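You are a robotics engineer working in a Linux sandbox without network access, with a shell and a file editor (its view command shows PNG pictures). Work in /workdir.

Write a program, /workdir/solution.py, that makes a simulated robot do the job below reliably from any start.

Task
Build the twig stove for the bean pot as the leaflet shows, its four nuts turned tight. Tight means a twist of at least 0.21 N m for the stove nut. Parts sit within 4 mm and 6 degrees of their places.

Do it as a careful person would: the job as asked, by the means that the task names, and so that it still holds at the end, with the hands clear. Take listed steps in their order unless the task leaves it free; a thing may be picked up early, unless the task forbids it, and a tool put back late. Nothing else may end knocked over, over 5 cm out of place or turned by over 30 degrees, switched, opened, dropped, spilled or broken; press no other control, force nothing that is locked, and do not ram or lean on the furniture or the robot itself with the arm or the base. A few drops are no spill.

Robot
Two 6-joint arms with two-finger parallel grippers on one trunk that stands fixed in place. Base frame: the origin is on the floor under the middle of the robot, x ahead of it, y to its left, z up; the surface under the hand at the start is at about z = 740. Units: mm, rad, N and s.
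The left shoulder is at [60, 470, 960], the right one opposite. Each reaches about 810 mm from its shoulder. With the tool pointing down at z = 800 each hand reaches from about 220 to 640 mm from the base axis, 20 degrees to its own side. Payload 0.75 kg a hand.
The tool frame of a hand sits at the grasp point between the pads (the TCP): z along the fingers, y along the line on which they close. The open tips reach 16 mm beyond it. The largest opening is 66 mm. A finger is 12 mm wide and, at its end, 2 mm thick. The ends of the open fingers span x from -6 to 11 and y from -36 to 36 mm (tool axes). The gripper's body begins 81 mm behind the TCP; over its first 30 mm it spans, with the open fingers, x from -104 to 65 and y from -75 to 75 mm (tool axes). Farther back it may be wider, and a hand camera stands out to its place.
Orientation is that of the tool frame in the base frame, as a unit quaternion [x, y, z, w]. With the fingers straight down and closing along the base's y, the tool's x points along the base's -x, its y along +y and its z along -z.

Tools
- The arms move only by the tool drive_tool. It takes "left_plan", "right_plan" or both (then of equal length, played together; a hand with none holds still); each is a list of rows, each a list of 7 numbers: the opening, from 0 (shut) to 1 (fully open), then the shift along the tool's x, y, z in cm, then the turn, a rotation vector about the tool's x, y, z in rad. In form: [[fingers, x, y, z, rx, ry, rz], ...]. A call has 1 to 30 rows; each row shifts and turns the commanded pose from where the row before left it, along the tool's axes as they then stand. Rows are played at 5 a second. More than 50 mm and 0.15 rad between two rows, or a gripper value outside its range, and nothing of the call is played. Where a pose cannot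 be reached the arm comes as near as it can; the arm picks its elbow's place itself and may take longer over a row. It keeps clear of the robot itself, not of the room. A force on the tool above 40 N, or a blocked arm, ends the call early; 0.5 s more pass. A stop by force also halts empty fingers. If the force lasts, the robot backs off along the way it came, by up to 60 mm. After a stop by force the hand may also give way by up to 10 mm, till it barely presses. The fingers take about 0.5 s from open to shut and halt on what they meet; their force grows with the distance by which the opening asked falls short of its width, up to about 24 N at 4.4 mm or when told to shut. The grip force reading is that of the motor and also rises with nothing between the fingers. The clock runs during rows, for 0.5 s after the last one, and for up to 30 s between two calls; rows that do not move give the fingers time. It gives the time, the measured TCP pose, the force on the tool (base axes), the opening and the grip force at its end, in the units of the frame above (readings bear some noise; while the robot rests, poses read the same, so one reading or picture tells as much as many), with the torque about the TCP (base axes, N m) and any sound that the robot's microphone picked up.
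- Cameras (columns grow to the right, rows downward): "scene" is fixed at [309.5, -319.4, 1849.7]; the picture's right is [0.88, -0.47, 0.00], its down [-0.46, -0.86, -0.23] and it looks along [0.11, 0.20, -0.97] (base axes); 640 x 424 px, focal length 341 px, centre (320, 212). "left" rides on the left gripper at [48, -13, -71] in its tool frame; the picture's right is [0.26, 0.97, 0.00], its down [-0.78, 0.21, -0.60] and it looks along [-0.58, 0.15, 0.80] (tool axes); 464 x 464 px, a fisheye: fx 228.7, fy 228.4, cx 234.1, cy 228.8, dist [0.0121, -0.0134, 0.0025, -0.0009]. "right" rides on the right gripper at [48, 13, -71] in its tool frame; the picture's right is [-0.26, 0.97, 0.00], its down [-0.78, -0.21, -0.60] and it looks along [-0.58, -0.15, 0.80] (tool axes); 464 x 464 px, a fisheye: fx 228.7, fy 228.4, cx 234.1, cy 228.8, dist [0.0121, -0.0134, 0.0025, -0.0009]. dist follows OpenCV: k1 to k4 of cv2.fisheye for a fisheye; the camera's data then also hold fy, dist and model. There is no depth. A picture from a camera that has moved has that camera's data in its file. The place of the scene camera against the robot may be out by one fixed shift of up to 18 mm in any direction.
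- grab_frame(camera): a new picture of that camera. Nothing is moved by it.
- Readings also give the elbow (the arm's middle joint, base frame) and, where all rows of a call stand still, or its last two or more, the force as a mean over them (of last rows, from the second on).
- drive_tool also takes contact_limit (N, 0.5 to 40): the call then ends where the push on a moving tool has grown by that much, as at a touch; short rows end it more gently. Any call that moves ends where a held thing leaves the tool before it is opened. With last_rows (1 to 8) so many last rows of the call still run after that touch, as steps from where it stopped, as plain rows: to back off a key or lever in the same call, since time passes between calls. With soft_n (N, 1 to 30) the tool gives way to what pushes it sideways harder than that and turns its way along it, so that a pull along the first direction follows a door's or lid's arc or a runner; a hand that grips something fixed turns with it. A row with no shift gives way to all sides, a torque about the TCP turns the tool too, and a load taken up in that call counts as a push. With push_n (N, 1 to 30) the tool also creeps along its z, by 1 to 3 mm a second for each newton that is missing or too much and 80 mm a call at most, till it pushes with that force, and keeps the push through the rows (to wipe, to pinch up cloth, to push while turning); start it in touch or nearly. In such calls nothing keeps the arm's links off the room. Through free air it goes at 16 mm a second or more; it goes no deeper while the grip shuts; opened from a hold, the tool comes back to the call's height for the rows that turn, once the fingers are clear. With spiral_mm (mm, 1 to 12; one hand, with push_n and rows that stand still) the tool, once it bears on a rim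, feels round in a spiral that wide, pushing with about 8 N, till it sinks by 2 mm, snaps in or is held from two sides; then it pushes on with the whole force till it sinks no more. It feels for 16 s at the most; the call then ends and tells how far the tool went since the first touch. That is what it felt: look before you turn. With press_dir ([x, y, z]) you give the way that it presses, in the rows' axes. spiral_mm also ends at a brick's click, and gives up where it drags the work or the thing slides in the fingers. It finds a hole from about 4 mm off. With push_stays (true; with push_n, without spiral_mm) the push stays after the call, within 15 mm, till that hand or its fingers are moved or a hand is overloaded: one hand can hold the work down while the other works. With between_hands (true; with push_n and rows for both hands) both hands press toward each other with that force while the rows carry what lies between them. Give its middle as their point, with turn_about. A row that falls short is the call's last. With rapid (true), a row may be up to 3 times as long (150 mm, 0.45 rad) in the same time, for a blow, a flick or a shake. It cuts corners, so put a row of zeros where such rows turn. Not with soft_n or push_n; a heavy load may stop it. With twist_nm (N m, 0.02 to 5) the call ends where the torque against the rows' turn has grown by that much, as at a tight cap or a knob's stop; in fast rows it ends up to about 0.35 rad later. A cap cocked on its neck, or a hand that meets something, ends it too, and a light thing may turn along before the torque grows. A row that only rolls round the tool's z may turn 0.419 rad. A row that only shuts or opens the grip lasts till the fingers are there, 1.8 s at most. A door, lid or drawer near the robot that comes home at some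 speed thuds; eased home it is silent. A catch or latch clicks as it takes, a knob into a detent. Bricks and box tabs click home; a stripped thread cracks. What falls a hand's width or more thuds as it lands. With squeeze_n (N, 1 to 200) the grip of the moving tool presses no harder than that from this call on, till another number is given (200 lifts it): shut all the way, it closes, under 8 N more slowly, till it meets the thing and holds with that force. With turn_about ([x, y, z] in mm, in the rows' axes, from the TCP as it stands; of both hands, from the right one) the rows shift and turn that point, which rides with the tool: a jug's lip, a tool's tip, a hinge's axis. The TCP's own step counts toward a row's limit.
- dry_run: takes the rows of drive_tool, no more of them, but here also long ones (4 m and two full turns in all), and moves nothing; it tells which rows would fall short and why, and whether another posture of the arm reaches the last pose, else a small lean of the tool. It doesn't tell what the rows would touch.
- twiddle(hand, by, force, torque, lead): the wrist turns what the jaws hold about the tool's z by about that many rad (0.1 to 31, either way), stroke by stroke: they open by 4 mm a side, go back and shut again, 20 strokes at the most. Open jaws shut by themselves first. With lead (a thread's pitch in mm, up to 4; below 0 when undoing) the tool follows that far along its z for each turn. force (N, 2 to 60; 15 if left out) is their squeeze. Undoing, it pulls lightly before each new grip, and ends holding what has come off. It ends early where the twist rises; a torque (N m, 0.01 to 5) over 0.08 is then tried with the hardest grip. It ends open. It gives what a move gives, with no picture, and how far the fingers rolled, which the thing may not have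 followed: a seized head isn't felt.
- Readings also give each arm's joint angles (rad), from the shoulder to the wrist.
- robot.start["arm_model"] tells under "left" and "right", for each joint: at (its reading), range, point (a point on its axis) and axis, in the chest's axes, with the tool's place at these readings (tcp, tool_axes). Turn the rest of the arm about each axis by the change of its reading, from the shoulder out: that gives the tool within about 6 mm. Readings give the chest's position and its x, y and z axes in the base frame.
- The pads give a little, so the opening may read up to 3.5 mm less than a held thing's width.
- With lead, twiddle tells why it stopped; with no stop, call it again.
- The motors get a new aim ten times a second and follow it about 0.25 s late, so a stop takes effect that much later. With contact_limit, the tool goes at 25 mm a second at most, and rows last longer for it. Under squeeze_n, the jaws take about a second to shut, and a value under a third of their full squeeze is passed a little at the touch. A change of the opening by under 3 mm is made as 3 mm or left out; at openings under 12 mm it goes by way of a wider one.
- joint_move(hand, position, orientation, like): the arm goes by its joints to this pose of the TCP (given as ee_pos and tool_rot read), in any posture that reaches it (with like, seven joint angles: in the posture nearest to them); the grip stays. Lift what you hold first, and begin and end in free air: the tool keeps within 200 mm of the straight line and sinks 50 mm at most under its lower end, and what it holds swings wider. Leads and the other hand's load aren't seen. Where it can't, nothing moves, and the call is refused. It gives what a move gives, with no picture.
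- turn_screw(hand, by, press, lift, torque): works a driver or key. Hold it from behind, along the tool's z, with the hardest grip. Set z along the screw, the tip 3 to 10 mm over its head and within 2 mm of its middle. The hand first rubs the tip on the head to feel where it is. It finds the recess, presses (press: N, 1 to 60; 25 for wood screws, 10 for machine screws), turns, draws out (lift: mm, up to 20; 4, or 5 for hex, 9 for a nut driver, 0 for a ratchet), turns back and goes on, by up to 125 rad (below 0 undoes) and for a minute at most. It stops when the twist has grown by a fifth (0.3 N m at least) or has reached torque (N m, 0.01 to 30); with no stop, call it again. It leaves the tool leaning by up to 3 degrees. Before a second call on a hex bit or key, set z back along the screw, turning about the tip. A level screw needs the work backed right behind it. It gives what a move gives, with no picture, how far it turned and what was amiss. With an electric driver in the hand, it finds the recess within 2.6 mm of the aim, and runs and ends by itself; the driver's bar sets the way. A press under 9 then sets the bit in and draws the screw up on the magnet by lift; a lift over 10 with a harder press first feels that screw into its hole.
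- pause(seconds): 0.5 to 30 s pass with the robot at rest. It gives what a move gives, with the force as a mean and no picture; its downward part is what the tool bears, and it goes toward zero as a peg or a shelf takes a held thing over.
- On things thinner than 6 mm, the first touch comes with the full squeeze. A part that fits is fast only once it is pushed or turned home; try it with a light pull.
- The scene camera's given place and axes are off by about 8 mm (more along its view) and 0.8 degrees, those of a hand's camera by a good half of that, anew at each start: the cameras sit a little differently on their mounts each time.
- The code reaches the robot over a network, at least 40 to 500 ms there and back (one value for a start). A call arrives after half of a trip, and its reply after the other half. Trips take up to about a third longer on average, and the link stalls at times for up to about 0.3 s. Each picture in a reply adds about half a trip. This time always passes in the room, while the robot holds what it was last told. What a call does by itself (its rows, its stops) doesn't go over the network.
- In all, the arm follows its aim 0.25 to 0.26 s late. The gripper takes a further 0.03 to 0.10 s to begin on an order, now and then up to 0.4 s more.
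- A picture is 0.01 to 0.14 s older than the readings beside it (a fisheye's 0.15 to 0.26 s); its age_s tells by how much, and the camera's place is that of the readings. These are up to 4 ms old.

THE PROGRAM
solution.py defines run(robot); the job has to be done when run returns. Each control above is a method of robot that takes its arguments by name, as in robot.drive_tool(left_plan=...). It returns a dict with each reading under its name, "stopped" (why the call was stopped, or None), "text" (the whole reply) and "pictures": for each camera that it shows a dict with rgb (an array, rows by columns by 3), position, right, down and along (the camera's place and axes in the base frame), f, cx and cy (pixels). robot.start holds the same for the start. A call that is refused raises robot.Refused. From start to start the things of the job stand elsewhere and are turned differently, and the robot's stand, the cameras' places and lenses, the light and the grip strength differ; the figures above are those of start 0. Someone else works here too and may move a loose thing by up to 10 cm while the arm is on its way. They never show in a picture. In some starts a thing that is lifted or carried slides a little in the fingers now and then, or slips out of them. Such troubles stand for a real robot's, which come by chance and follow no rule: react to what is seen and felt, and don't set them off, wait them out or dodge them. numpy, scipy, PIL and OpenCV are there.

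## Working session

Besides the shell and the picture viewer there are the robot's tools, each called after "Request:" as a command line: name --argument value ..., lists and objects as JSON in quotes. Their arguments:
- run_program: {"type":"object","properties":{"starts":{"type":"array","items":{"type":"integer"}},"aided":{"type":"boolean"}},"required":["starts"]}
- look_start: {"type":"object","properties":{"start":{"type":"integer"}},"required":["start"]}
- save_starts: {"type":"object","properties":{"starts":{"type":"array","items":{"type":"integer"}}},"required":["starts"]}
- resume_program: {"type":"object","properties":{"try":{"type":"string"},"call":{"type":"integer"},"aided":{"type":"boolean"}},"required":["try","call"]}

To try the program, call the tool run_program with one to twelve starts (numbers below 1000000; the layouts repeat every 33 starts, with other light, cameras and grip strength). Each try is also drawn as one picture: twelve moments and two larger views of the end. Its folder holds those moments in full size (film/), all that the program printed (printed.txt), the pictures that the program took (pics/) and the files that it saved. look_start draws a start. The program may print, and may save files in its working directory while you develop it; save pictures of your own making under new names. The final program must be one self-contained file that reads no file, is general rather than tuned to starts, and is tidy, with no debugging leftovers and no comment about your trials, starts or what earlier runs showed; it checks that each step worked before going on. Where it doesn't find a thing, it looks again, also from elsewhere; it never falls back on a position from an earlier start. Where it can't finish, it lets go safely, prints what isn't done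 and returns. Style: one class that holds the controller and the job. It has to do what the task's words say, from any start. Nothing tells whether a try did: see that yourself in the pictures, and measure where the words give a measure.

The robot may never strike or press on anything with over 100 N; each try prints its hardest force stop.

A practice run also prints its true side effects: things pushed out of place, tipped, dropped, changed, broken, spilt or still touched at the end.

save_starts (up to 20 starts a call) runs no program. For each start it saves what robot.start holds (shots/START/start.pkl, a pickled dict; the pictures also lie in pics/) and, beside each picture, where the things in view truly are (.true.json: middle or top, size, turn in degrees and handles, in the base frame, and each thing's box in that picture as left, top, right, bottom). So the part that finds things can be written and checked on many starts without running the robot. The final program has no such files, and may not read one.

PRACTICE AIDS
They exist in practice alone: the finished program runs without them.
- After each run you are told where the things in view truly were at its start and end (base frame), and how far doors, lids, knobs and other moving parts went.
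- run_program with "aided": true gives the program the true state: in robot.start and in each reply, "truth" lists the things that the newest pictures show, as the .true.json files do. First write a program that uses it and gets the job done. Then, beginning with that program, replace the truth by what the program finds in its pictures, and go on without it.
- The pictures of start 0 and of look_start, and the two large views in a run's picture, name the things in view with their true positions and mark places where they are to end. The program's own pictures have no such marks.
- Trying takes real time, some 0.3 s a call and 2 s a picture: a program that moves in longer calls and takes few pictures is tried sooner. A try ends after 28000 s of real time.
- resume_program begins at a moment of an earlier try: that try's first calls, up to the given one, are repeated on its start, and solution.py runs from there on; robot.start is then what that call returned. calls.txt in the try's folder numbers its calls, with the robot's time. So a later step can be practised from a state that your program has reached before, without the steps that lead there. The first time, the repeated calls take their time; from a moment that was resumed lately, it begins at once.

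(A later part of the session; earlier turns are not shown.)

Request:
run_program --starts '[35,40,46,47,48,49,50,51,52,53,54,55]' --aided true

```text
start 35: the program ran to its end; ended at 89 s after 39 calls; force stops 0; side effects: none; picture: runs/021_start35/film.png
truly, at the start (base frame, mm): stove base middle [519.0, -8.0, 821.0], turned -90.0 degrees; ash pan middle [577.0, 157.0, 763.0], turned -90.0 degrees; fire grate middle [452.0, 157.0, 766.0], turned -90.0 degrees; fire brick middle [562.0, -138.0, 795.0], turned 0.0 degrees; fire brick middle [562.0, -186.0, 795.0], turned 0.0 degrees; fire brick middle [562.0, -234.0, 795.0], turned 0.0 degrees; stove wall middle [557.0, -401.0, 801.0], turned 0.0 degrees; stove wall middle [557.0, -361.0, 801.0], turned 0.0 degrees; stove wall middle [557.0, -321.0, 801.0], turned 0.0 degrees; stove front middle [557.0, -281.0, 801.0], turned 0.0 degrees; stove top middle [542.0, 320.0, 771.0], turned -90.0 degrees; pot rest middle [360.0, -48.0, 774.0], turned 103.0 degrees; pot rest middle [314.0, -29.0, 762.0], turned 118.0 degrees; pot rest middle [596.0, -466.0, 749.0], turned 0.0 degrees; pot rest middle [364.0, -344.0, 774.0], turned 6.0 degrees; twig bar middle [326.0, -386.0, 764.0], turned -170.0 degrees
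truly, at the end (base frame, mm): stove base middle [519.0, -8.0, 821.0], turned -90.0 degrees; ash pan middle [577.0, 157.0, 763.0], turned -90.0 degrees; fire grate middle [452.0, 157.0, 766.0], turned -90.0 degrees; fire brick middle [562.0, -138.0, 795.0], turned 0.0 degrees; fire brick middle [562.0, -186.0, 795.0], turned 0.0 degrees; fire brick middle [562.0, -234.0, 795.0], turned 0.0 degrees; stove wall middle [557.0, -401.0, 801.0], turned 0.0 degrees; stove wall middle [557.0, -361.0, 801.0], turned 0.0 degrees; stove wall middle [557.0, -321.0, 801.0], turned 0.0 degrees; stove front middle [557.0, -281.0, 801.0], turned 0.0 degrees; stove top middle [542.0, 320.0, 771.0], turned -90.0 degrees; pot rest middle [360.0, -48.0, 774.0], turned 103.0 degrees; pot rest middle [314.0, -29.0, 762.0], turned 118.0 degrees; pot rest middle [596.0, -466.0, 749.0], turned 0.0 degrees; pot rest middle [364.0, -344.0, 774.0], turned 6.0 degrees; twig bar middle [326.0, -386.0, 764.0], turned -170.0 degrees
[39] calibrated 39 [ 5  7 10]

start 40: the program ran to its end; ended at 86 s after 39 calls; force stops 0; side effects: none; picture: runs/021_start40/film.png
truly, at the start (base frame, mm): stove base middle [519.0, -8.0, 821.0], turned -90.0 degrees; ash pan middle [577.0, 157.0, 763.0], turned -90.0 degrees; fire grate middle [452.0, 157.0, 766.0], turned -90.0 degrees; fire brick middle [562.0, -138.0, 795.0], turned 0.0 degrees; fire brick middle [562.0, -186.0, 795.0], turned 0.0 degrees; fire brick middle [562.0, -234.0, 795.0], turned 0.0 degrees; stove wall middle [557.0, -401.0, 801.0], turned 0.0 degrees; stove wall middle [557.0, -361.0, 801.0], turned 0.0 degrees; stove wall middle [557.0, -321.0, 801.0], turned 0.0 degrees; stove front middle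 [557.0, -281.0, 801.0], turned 0.0 degrees; stove top middle [542.0, 320.0, 771.0], turned -90.0 degrees; pot rest middle [336.0, -160.0, 774.0], turned 116.0 degrees; pot rest middle [447.0, -271.0, 774.0], turned 48.0 degrees; pot rest middle [635.0, -140.0, 774.0], turned -170.0 degrees; pot rest middle [347.0, -265.0, 774.0], turned -32.0 degrees; twig bar middle [420.0, -463.0, 758.0], turned 4.0 degrees
truly, at the end (base frame, mm): stove base middle [519.0, -8.0, 821.0], turned -90.0 degrees; ash pan middle [577.0, 157.0, 763.0], turned -90.0 degrees; fire grate middle [452.0, 157.0, 766.0], turned -90.0 degrees; fire brick middle [562.0, -138.0, 795.0], turned 0.0 degrees; fire brick middle [562.0, -186.0, 795.0], turned 0.0 degrees; fire brick middle [562.0, -234.0, 795.0], turned 0.0 degrees; stove wall middle [557.0, -401.0, 801.0], turned 0.0 degrees; stove wall middle [557.0, -361.0, 801.0], turned 0.0 degrees; stove wall middle [557.0, -321.0, 801.0], turned 0.0 degrees; stove front middle [557.0, -281.0, 801.0], turned 0.0 degrees; stove top middle [542.0, 320.0, 771.0], turned -90.0 degrees; pot rest middle [336.0, -160.0, 774.0], turned 116.0 degrees; pot rest middle [447.0, -271.0, 774.0], turned 48.0 degrees; pot rest middle [635.0, -140.0, 774.0], turned -170.0 degrees; pot rest middle [347.0, -265.0, 774.0], turned -32.0 degrees; twig bar middle [420.0, -463.0, 758.0], turned 4.0 degrees
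[39] calibrated 40 [ 5  8 12]

start 46: the program ran to its end; ended at 79 s after 38 calls; force stops 0; side effects: none; picture: runs/021_start46/film.png
truly, at the start (base frame, mm): stove base middle [464.0, -59.0, 821.0], turned -90.0 degrees; ash pan middle [524.0, 105.0, 763.0], turned -90.0 degrees; fire grate middle [399.0, 106.0, 766.0], turned -90.0 degrees; fire brick middle [507.0, -190.0, 795.0], turned 0.0 degrees; fire brick middle [506.0, -238.0, 795.0], turned 0.0 degrees; fire brick middle [506.0, -286.0, 795.0], turned 0.0 degrees; stove wall middle [500.0, -453.0, 801.0], turned 0.0 degrees; stove wall middle [500.0, -413.0, 801.0], turned 0.0 degrees; stove wall middle [500.0, -373.0, 801.0], turned 0.0 degrees; stove front middle [501.0, -333.0, 801.0], turned 0.0 degrees; stove top middle [490.0, 268.0, 771.0], turned -90.0 degrees; pot rest middle [261.0, -111.0, 762.0], turned -55.0 degrees; pot rest middle [327.0, 9.0, 774.0], turned 146.0 degrees; pot rest middle [271.0, -47.0, 774.0], turned 81.0 degrees; pot rest middle [409.0, -283.0, 774.0], turned -150.0 degrees; twig bar middle [297.0, -468.0, 770.0], turned 140.0 degrees
truly, at the end (base frame, mm): stove base middle [464.0, -59.0, 821.0], turned -90.0 degrees; ash pan middle [524.0, 105.0, 763.0], turned -90.0 degrees; fire grate middle [399.0, 106.0, 766.0], turned -90.0 degrees; fire brick middle [507.0, -190.0, 795.0], turned 0.0 degrees; fire brick middle [506.0, -238.0, 795.0], turned 0.0 degrees; fire brick middle [506.0, -286.0, 795.0], turned 0.0 degrees; stove wall middle [500.0, -453.0, 801.0], turned 0.0 degrees; stove wall middle [500.0, -413.0, 801.0], turned 0.0 degrees; stove wall middle [500.0, -373.0, 801.0], turned 0.0 degrees; stove front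 middle [501.0, -333.0, 801.0], turned 0.0 degrees; stove top middle [490.0, 268.0, 771.0], turned -90.0 degrees; pot rest middle [261.0, -111.0, 762.0], turned -55.0 degrees; pot rest middle [327.0, 9.0, 774.0], turned 146.0 degrees; pot rest middle [271.0, -47.0, 774.0], turned 81.0 degrees; pot rest middle [409.0, -283.0, 774.0], turned -150.0 degrees; twig bar middle [297.0, -468.0, 770.0], turned 140.0 degrees
[38] calibrated 41 [ 9 11 19]

start 47: the program ran to its end; ended at 79 s after 38 calls; force stops 0; side effects: none; picture: runs/021_start47/film.png
truly, at the start (base frame, mm): stove base middle [413.0, -9.0, 821.0], turned -92.0 degrees; ash pan middle [478.0, 153.0, 763.0], turned -92.0 degrees; fire grate middle [257.0, 208.0, 766.0], turned 100.0 degrees; fire brick middle [451.0, -141.0, 795.0], turned -2.0 degrees; fire brick middle [449.0, -189.0, 795.0], turned -2.0 degrees; fire brick middle [447.0, -237.0, 795.0], turned -2.0 degrees; stove wall middle [435.0, -404.0, 801.0], turned -2.0 degrees; stove wall middle [436.0, -364.0, 801.0], turned -2.0 degrees; stove wall middle [438.0, -324.0, 801.0], turned -2.0 degrees; stove front middle [440.0, -284.0, 801.0], turned -2.0 degrees; stove top middle [450.0, 317.0, 771.0], turned -92.0 degrees; pot rest middle [250.0, -441.0, 762.0], turned 143.0 degrees; pot rest middle [253.0, -130.0, 774.0], turned 142.0 degrees; pot rest middle [353.0, -195.0, 774.0], turned -57.0 degrees; pot rest middle [328.0, -417.0, 774.0], turned -103.0 degrees; twig bar middle [238.0, -65.0, 770.0], turned -158.0 degrees
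truly, at the end (base frame, mm): stove base middle [413.0, -9.0, 821.0], turned -92.0 degrees; ash pan middle [478.0, 153.0, 763.0], turned -92.0 degrees; fire grate middle [257.0, 208.0, 766.0], turned 100.0 degrees; fire brick middle [451.0, -141.0, 795.0], turned -2.0 degrees; fire brick middle [449.0, -189.0, 795.0], turned -2.0 degrees; fire brick middle [447.0, -237.0, 795.0], turned -2.0 degrees; stove wall middle [435.0, -404.0, 801.0], turned -2.0 degrees; stove wall middle [436.0, -364.0, 801.0], turned -2.0 degrees; stove wall middle [438.0, -324.0, 801.0], turned -2.0 degrees; stove front middle [440.0, -284.0, 801.0], turned -2.0 degrees; stove top middle [450.0, 317.0, 771.0], turned -92.0 degrees; pot rest middle [250.0, -441.0, 762.0], turned 143.0 degrees; pot rest middle [253.0, -130.0, 774.0], turned 142.0 degrees; pot rest middle [353.0, -195.0, 774.0], turned -57.0 degrees; pot rest middle [328.0, -417.0, 774.0], turned -103.0 degrees; twig bar middle [238.0, -65.0, 770.0], turned -158.0 degrees
[38] calibrated 39 [6 7 7]

start 48: the program ran to its end; ended at 90 s after 44 calls; force stops 0; side effects: none; picture: runs/021_start48/film.png
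truly, at the start (base frame, mm): stove base middle [419.0, -8.0, 821.0], turned -90.0 degrees; ash pan middle [426.0, 159.0, 763.0], turned 75.0 degrees; fire grate middle [273.0, 190.0, 766.0], turned 121.0 degrees; fire brick middle [462.0, -138.0, 795.0], turned 0.0 degrees; fire brick middle [462.0, -186.0, 795.0], turned 0.0 degrees; fire brick middle [462.0, -234.0, 795.0], turned 0.0 degrees; stove wall middle [457.0, -401.0, 801.0], turned 0.0 degrees; stove wall middle [457.0, -361.0, 801.0], turned 0.0 degrees; stove wall middle [457.0, -321.0, 801.0], turned 0.0 degrees; stove front middle [457.0, -281.0, 801.0], turned 0.0 degrees; stove top middle [442.0, 320.0, 771.0], turned -90.0 degrees; pot rest middle [235.0, -265.0, 774.0], turned -159.0 degrees; pot rest middle [252.0, -172.0, 774.0], turned 11.0 degrees; pot rest middle [250.0, -92.0, 774.0], turned 62.0 degrees; pot rest middle [436.0, -453.0, 762.0], turned -130.0 degrees; twig bar middle [255.0, -384.0, 770.0], turned 85.0 degrees
truly, at the end (base frame, mm): stove base middle [419.0, -8.0, 821.0], turned -90.0 degrees; ash pan middle [426.0, 159.0, 763.0], turned 75.0 degrees; fire grate middle [273.0, 190.0, 766.0], turned 121.0 degrees; fire brick middle [462.0, -138.0, 795.0], turned 0.0 degrees; fire brick middle [462.0, -186.0, 795.0], turned 0.0 degrees; fire brick middle [462.0, -234.0, 795.0], turned 0.0 degrees; stove wall middle [457.0, -401.0, 801.0], turned 0.0 degrees; stove wall middle [457.0, -361.0, 801.0], turned 0.0 degrees; stove wall middle [457.0, -321.0, 801.0], turned 0.0 degrees; stove front middle [457.0, -281.0, 801.0], turned 0.0 degrees; stove top middle [442.0, 320.0, 771.0], turned -90.0 degrees; pot rest middle [235.0, -265.0, 774.0], turned -159.0 degrees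; pot rest middle [252.0, -172.0, 774.0], turned 11.0 degrees; pot rest middle [250.0, -92.0, 774.0], turned 62.0 degrees; pot rest middle [436.0, -453.0, 762.0], turned -130.0 degrees; twig bar middle [255.0, -384.0, 770.0], turned 85.0 degrees
[44] calibrated 35 [ 8  8 11]

start 49: the program ran to its end; ended at 75 s after 39 calls; force stops 0; side effects: none; picture: runs/021_start49/film.png
truly, at the start (base frame, mm): stove base middle [469.0, -58.0, 821.0], turned -90.0 degrees; ash pan middle [527.0, 107.0, 763.0], turned -90.0 degrees; fire grate middle [420.0, 121.0, 766.0], turned 85.0 degrees; fire brick middle [512.0, -188.0, 795.0], turned 0.0 degrees; fire brick middle [512.0, -236.0, 795.0], turned 0.0 degrees; fire brick middle [512.0, -284.0, 795.0], turned 0.0 degrees; stove wall middle [507.0, -451.0, 801.0], turned 0.0 degrees; stove wall middle [507.0, -411.0, 801.0], turned 0.0 degrees; stove wall middle [507.0, -371.0, 801.0], turned 0.0 degrees; stove front middle [507.0, -331.0, 801.0], turned 0.0 degrees; stove top middle [492.0, 270.0, 771.0], turned -90.0 degrees; pot rest middle [623.0, -234.0, 750.0], turned -95.0 degrees; pot rest middle [312.0, -289.0, 774.0], turned 121.0 degrees; pot rest middle [263.0, -431.0, 762.0], turned 156.0 degrees; pot rest middle [400.0, -229.0, 774.0], turned 135.0 degrees; twig bar middle [308.0, -450.0, 770.0], turned -62.0 degrees
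truly, at the end (base frame, mm): stove base middle [469.0, -58.0, 821.0], turned -90.0 degrees; ash pan middle [527.0, 107.0, 763.0], turned -90.0 degrees; fire grate middle [420.0, 121.0, 766.0], turned 85.0 degrees; fire brick middle [512.0, -188.0, 795.0], turned 0.0 degrees; fire brick middle [512.0, -236.0, 795.0], turned 0.0 degrees; fire brick middle [512.0, -284.0, 795.0], turned 0.0 degrees; stove wall middle [507.0, -451.0, 801.0], turned 0.0 degrees; stove wall middle [507.0, -411.0, 801.0], turned 0.0 degrees; stove wall middle [507.0, -371.0, 801.0], turned 0.0 degrees; stove front middle [507.0, -331.0, 801.0], turned 0.0 degrees; stove top middle [492.0, 270.0, 771.0], turned -90.0 degrees; pot rest middle [623.0, -234.0, 750.0], turned -95.0 degrees; pot rest middle [312.0, -289.0, 774.0], turned 121.0 degrees; pot rest middle [263.0, -431.0, 762.0], turned 156.0 degrees; pot rest middle [400.0, -229.0, 774.0], turned 135.0 degrees; twig bar middle [308.0, -450.0, 770.0], turned -62.0 degrees
[39] calibrated 40 [4 4 9]

start 50: the program ran to its end; ended at 84 s after 39 calls; force stops 0; side effects: none; picture: runs/021_start50/film.png
truly, at the start (base frame, mm): stove base middle [517.0, -21.0, 821.0], turned -90.0 degrees; ash pan middle [575.0, 145.0, 763.0], turned -90.0 degrees; fire grate middle [450.0, 144.0, 766.0], turned -90.0 degrees; fire brick middle [561.0, -150.0, 795.0], turned 0.0 degrees; fire brick middle [561.0, -198.0, 795.0], turned 0.0 degrees; fire brick middle [561.0, -246.0, 795.0], turned 0.0 degrees; stove wall middle [557.0, -413.0, 801.0], turned 0.0 degrees; stove wall middle [557.0, -373.0, 801.0], turned 0.0 degrees; stove wall middle [557.0, -333.0, 801.0], turned 0.0 degrees; stove front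 middle [556.0, -293.0, 801.0], turned 0.0 degrees; stove top middle [539.0, 307.0, 771.0], turned -90.0 degrees; pot rest middle [340.0, -77.0, 774.0], turned -116.0 degrees; pot rest middle [342.0, -419.0, 774.0], turned -105.0 degrees; pot rest middle [436.0, -334.0, 774.0], turned 119.0 degrees; pot rest middle [672.0, -228.0, 750.0], turned -87.0 degrees; twig bar middle [316.0, -231.0, 764.0], turned -126.0 degrees
truly, at the end (base frame, mm): stove base middle [517.0, -21.0, 821.0], turned -90.0 degrees; ash pan middle [575.0, 145.0, 763.0], turned -90.0 degrees; fire grate middle [450.0, 144.0, 766.0], turned -90.0 degrees; fire brick middle [561.0, -150.0, 795.0], turned 0.0 degrees; fire brick middle [561.0, -198.0, 795.0], turned 0.0 degrees; fire brick middle [561.0, -246.0, 795.0], turned 0.0 degrees; stove wall middle [557.0, -413.0, 801.0], turned 0.0 degrees; stove wall middle [557.0, -373.0, 801.0], turned 0.0 degrees; stove wall middle [557.0, -333.0, 801.0], turned 0.0 degrees; stove front middle [556.0, -293.0, 801.0], turned 0.0 degrees; stove top middle [539.0, 307.0, 771.0], turned -90.0 degrees; pot rest middle [340.0, -77.0, 774.0], turned -116.0 degrees; pot rest middle [342.0, -419.0, 774.0], turned -105.0 degrees; pot rest middle [436.0, -334.0, 774.0], turned 119.0 degrees; pot rest middle [672.0, -228.0, 750.0], turned -87.0 degrees; twig bar middle [316.0, -231.0, 764.0], turned -126.0 degrees
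[39] calibrated 40 [5 5 6]

start 51: the program ran to its end; ended at 78 s after 43 calls; force stops 0; side effects: none; picture: runs/021_start51/film.png
truly, at the start (base frame, mm): stove base middle [391.0, -56.0, 816.0], turned -91.0 degrees; ash pan middle [572.0, 102.0, 763.0], turned -89.0 degrees; fire grate middle [447.0, 100.0, 766.0], turned -89.0 degrees; fire brick middle [562.0, -193.0, 795.0], turned 1.0 degrees; fire brick middle [562.0, -241.0, 795.0], turned 1.0 degrees; fire brick middle [563.0, -289.0, 795.0], turned 1.0 degrees; stove wall middle [561.0, -456.0, 801.0], turned 1.0 degrees; stove wall middle [560.0, -416.0, 801.0], turned 1.0 degrees; stove wall middle [559.0, -376.0, 801.0], turned 1.0 degrees; stove front middle [559.0, -336.0, 801.0], turned 1.0 degrees; stove top middle [535.0, 265.0, 771.0], turned -89.0 degrees; pot rest middle [325.0, -353.0, 774.0], turned -37.0 degrees; pot rest middle [521.0, -501.0, 762.0], turned -163.0 degrees; pot rest middle [473.0, -178.0, 774.0], turned -61.0 degrees; pot rest middle [585.0, -70.0, 774.0], turned -61.0 degrees; twig bar middle [644.0, -267.0, 764.0], turned 53.0 degrees
truly, at the end (base frame, mm): stove base middle [391.0, -56.0, 816.0], turned -91.0 degrees; ash pan middle [572.0, 102.0, 763.0], turned -89.0 degrees; fire grate middle [447.0, 100.0, 766.0], turned -89.0 degrees; fire brick middle [562.0, -193.0, 795.0], turned 1.0 degrees; fire brick middle [562.0, -241.0, 795.0], turned 1.0 degrees; fire brick middle [563.0, -289.0, 795.0], turned 1.0 degrees; stove wall middle [561.0, -456.0, 801.0], turned 1.0 degrees; stove wall middle [560.0, -416.0, 801.0], turned 1.0 degrees; stove wall middle [559.0, -376.0, 801.0], turned 1.0 degrees; stove front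 middle [559.0, -336.0, 801.0], turned 1.0 degrees; stove top middle [535.0, 265.0, 771.0], turned -89.0 degrees; pot rest middle [325.0, -353.0, 774.0], turned -37.0 degrees; pot rest middle [521.0, -501.0, 762.0], turned -163.0 degrees; pot rest middle [473.0, -178.0, 774.0], turned -61.0 degrees; pot rest middle [585.0, -70.0, 774.0], turned -61.0 degrees; twig bar middle [644.0, -267.0, 764.0], turned 53.0 degrees
[43] calibrated 39 [5 5 7]

start 52: the program ran to its end; ended at 74 s after 37 calls; force stops 0; side effects: none; picture: runs/021_start52/film.png
truly, at the start (base frame, mm): stove base middle [419.0, -67.0, 821.0], turned -90.0 degrees; ash pan middle [478.0, 98.0, 763.0], turned -90.0 degrees; fire grate middle [353.0, 98.0, 766.0], turned -90.0 degrees; fire brick middle [462.0, -197.0, 795.0], turned 0.0 degrees; fire brick middle [462.0, -245.0, 795.0], turned 0.0 degrees; fire brick middle [462.0, -293.0, 795.0], turned 0.0 degrees; stove wall middle [457.0, -460.0, 801.0], turned 0.0 degrees; stove wall middle [457.0, -420.0, 801.0], turned 0.0 degrees; stove wall middle [457.0, -380.0, 801.0], turned 0.0 degrees; stove front middle [457.0, -340.0, 801.0], turned 0.0 degrees; stove top middle [443.0, 261.0, 771.0], turned -90.0 degrees; pot rest middle [246.0, -388.0, 774.0], turned -173.0 degrees; pot rest middle [209.0, -213.0, 762.0], turned -48.0 degrees; pot rest middle [225.0, -291.0, 774.0], turned -63.0 degrees; pot rest middle [271.0, -173.0, 774.0], turned 8.0 degrees; twig bar middle [246.0, -458.0, 770.0], turned 21.0 degrees
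truly, at the end (base frame, mm): stove base middle [419.0, -67.0, 821.0], turned -90.0 degrees; ash pan middle [478.0, 98.0, 763.0], turned -90.0 degrees; fire grate middle [353.0, 98.0, 766.0], turned -90.0 degrees; fire brick middle [462.0, -197.0, 795.0], turned 0.0 degrees; fire brick middle [462.0, -245.0, 795.0], turned 0.0 degrees; fire brick middle [462.0, -293.0, 795.0], turned 0.0 degrees; stove wall middle [457.0, -460.0, 801.0], turned 0.0 degrees; stove wall middle [457.0, -420.0, 801.0], turned 0.0 degrees; stove wall middle [457.0, -380.0, 801.0], turned 0.0 degrees; stove front middle [457.0, -340.0, 801.0], turned 0.0 degrees; stove top middle [443.0, 261.0, 771.0], turned -90.0 degrees; pot rest middle [246.0, -388.0, 774.0], turned -173.0 degrees; pot rest middle [209.0, -213.0, 762.0], turned -48.0 degrees; pot rest middle [225.0, -291.0, 774.0], turned -63.0 degrees; pot rest middle [271.0, -173.0, 774.0], turned 8.0 degrees; twig bar middle [246.0, -458.0, 770.0], turned 21.0 degrees
[37] calibrated 43 [ 8  9 14]

start 53: the program ran to its end; ended at 73 s after 38 calls; force stops 0; side effects: none; picture: runs/021_start53/film.png
truly, at the start (base frame, mm): stove base middle [519.0, -8.0, 821.0], turned -90.0 degrees; ash pan middle [577.0, 157.0, 763.0], turned -90.0 degrees; fire grate middle [452.0, 157.0, 766.0], turned -90.0 degrees; fire brick middle [562.0, -138.0, 795.0], turned 0.0 degrees; fire brick middle [562.0, -186.0, 795.0], turned 0.0 degrees; fire brick middle [562.0, -234.0, 795.0], turned 0.0 degrees; stove wall middle [557.0, -401.0, 801.0], turned 0.0 degrees; stove wall middle [557.0, -361.0, 801.0], turned 0.0 degrees; stove wall middle [557.0, -321.0, 801.0], turned 0.0 degrees; stove front middle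 [557.0, -281.0, 801.0], turned 0.0 degrees; stove top middle [542.0, 320.0, 771.0], turned -90.0 degrees; pot rest middle [326.0, -192.0, 774.0], turned 70.0 degrees; pot rest middle [316.0, -266.0, 762.0], turned 40.0 degrees; pot rest middle [380.0, -2.0, 774.0], turned -161.0 degrees; twig bar middle [459.0, -269.0, 770.0], turned 65.0 degrees; stove nut middle [422.0, 323.0, 759.0], turned -31.0 degrees
truly, at the end (base frame, mm): stove base middle [519.0, -8.0, 821.0], turned -90.0 degrees; ash pan middle [577.0, 157.0, 763.0], turned -90.0 degrees; fire grate middle [452.0, 157.0, 766.0], turned -90.0 degrees; fire brick middle [562.0, -138.0, 795.0], turned 0.0 degrees; fire brick middle [562.0, -186.0, 795.0], turned 0.0 degrees; fire brick middle [562.0, -234.0, 795.0], turned 0.0 degrees; stove wall middle [557.0, -401.0, 801.0], turned 0.0 degrees; stove wall middle [557.0, -361.0, 801.0], turned 0.0 degrees; stove wall middle [557.0, -321.0, 801.0], turned 0.0 degrees; stove front middle [557.0, -281.0, 801.0], turned 0.0 degrees; stove top middle [542.0, 320.0, 771.0], turned -90.0 degrees; pot rest middle [326.0, -192.0, 774.0], turned 70.0 degrees; pot rest middle [565.0, -459.0, 762.0], turned -93.0 degrees; pot rest middle [316.0, -266.0, 762.0], turned 40.0 degrees; pot rest middle [380.0, -2.0, 774.0], turned -161.0 degrees; twig bar middle [459.0, -269.0, 770.0], turned 65.0 degrees
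[38] calibrated 37 [4 4 7]

start 54: the program ran to its end; ended at 78 s after 37 calls; force stops 0; side effects: none; picture: runs/021_start54/film.png
truly, at the start (base frame, mm): stove base middle [457.0, -44.0, 821.0], turned -91.0 degrees; ash pan middle [400.0, 119.0, 763.0], turned -148.0 degrees; fire grate middle [268.0, -24.0, 761.0], turned -178.0 degrees; fire brick middle [498.0, -175.0, 795.0], turned -1.0 degrees; fire brick middle [497.0, -223.0, 795.0], turned -1.0 degrees; fire brick middle [496.0, -271.0, 795.0], turned -1.0 degrees; stove wall middle [488.0, -438.0, 801.0], turned -1.0 degrees; stove wall middle [489.0, -398.0, 801.0], turned -1.0 degrees; stove wall middle [490.0, -358.0, 801.0], turned -1.0 degrees; stove front middle [490.0, -318.0, 801.0], turned -1.0 degrees; stove top middle [487.0, 283.0, 771.0], turned -91.0 degrees; pot rest middle [282.0, -369.0, 774.0], turned 140.0 degrees; pot rest middle [532.0, -501.0, 762.0], turned -151.0 degrees; pot rest middle [380.0, -181.0, 774.0], turned 70.0 degrees; pot rest middle [279.0, -280.0, 774.0], turned 138.0 degrees; twig bar middle [306.0, -479.0, 764.0], turned -52.0 degrees
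truly, at the end (base frame, mm): stove base middle [457.0, -44.0, 821.0], turned -91.0 degrees; ash pan middle [400.0, 119.0, 763.0], turned -148.0 degrees; fire grate middle [268.0, -24.0, 761.0], turned -178.0 degrees; fire brick middle [498.0, -175.0, 795.0], turned -1.0 degrees; fire brick middle [497.0, -223.0, 795.0], turned -1.0 degrees; fire brick middle [496.0, -271.0, 795.0], turned -1.0 degrees; stove wall middle [488.0, -438.0, 801.0], turned -1.0 degrees; stove wall middle [489.0, -398.0, 801.0], turned -1.0 degrees; stove wall middle [490.0, -358.0, 801.0], turned -1.0 degrees; stove front middle [490.0, -318.0, 801.0], turned -1.0 degrees; stove top middle [487.0, 283.0, 771.0], turned -91.0 degrees; pot rest middle [282.0, -369.0, 774.0], turned 140.0 degrees; pot rest middle [532.0, -501.0, 762.0], turned -151.0 degrees; pot rest middle [380.0, -181.0, 774.0], turned 70.0 degrees; pot rest middle [279.0, -280.0, 774.0], turned 138.0 degrees; twig bar middle [306.0, -479.0, 764.0], turned -52.0 degrees
[37] calibrated 41 [ 3  7 12]

start 55: the program ran to its end; ended at 94 s after 42 calls; force stops 0; side effects: none; picture: runs/021_start55/film.png
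truly, at the start (base frame, mm): stove base middle [462.0, -169.0, 821.0], turned -88.0 degrees; ash pan middle [514.0, -2.0, 763.0], turned -88.0 degrees; fire grate middle [278.0, -130.0, 762.0], turned -163.0 degrees; fire brick middle [511.0, -298.0, 795.0], turned 2.0 degrees; fire brick middle [512.0, -346.0, 795.0], turned 2.0 degrees; fire brick middle [514.0, -394.0, 795.0], turned 2.0 degrees; stove wall middle [516.0, -561.0, 801.0], turned 2.0 degrees; stove wall middle [514.0, -521.0, 801.0], turned 2.0 degrees; stove wall middle [513.0, -481.0, 801.0], turned 2.0 degrees; stove front middle [511.0, -441.0, 801.0], turned 2.0 degrees; stove top middle [473.0, 159.0, 771.0], turned -88.0 degrees; pot rest middle [315.0, -266.0, 774.0], turned 156.0 degrees; pot rest middle [301.0, -534.0, 774.0], turned 150.0 degrees; pot rest middle [604.0, -303.0, 762.0], turned -15.0 degrees; pot rest middle [302.0, -335.0, 774.0], turned -81.0 degrees; twig bar middle [305.0, -433.0, 770.0], turned -124.0 degrees
truly, at the end (base frame, mm): stove base middle [462.0, -169.0, 821.0], turned -88.0 degrees; ash pan middle [514.0, -2.0, 763.0], turned -88.0 degrees; fire grate middle [278.0, -130.0, 762.0], turned -163.0 degrees; fire brick middle [511.0, -298.0, 795.0], turned 2.0 degrees; fire brick middle [512.0, -346.0, 795.0], turned 2.0 degrees; fire brick middle [514.0, -394.0, 795.0], turned 2.0 degrees; stove wall middle [516.0, -561.0, 801.0], turned 2.0 degrees; stove wall middle [514.0, -521.0, 801.0], turned 2.0 degrees; stove wall middle [513.0, -481.0, 801.0], turned 2.0 degrees; stove front middle [511.0, -441.0, 801.0], turned 2.0 degrees; stove top middle [473.0, 159.0, 771.0], turned -88.0 degrees; pot rest middle [315.0, -266.0, 774.0], turned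 156.0 degrees; pot rest middle [301.0, -534.0, 774.0], turned 150.0 degrees; pot rest middle [604.0, -303.0, 762.0], turned -15.0 degrees; pot rest middle [302.0, -335.0, 774.0], turned -81.0 degrees; twig bar middle [305.0, -433.0, 770.0], turned -124.0 degrees
[42] calibrated 38 [ 6 12 14]
```

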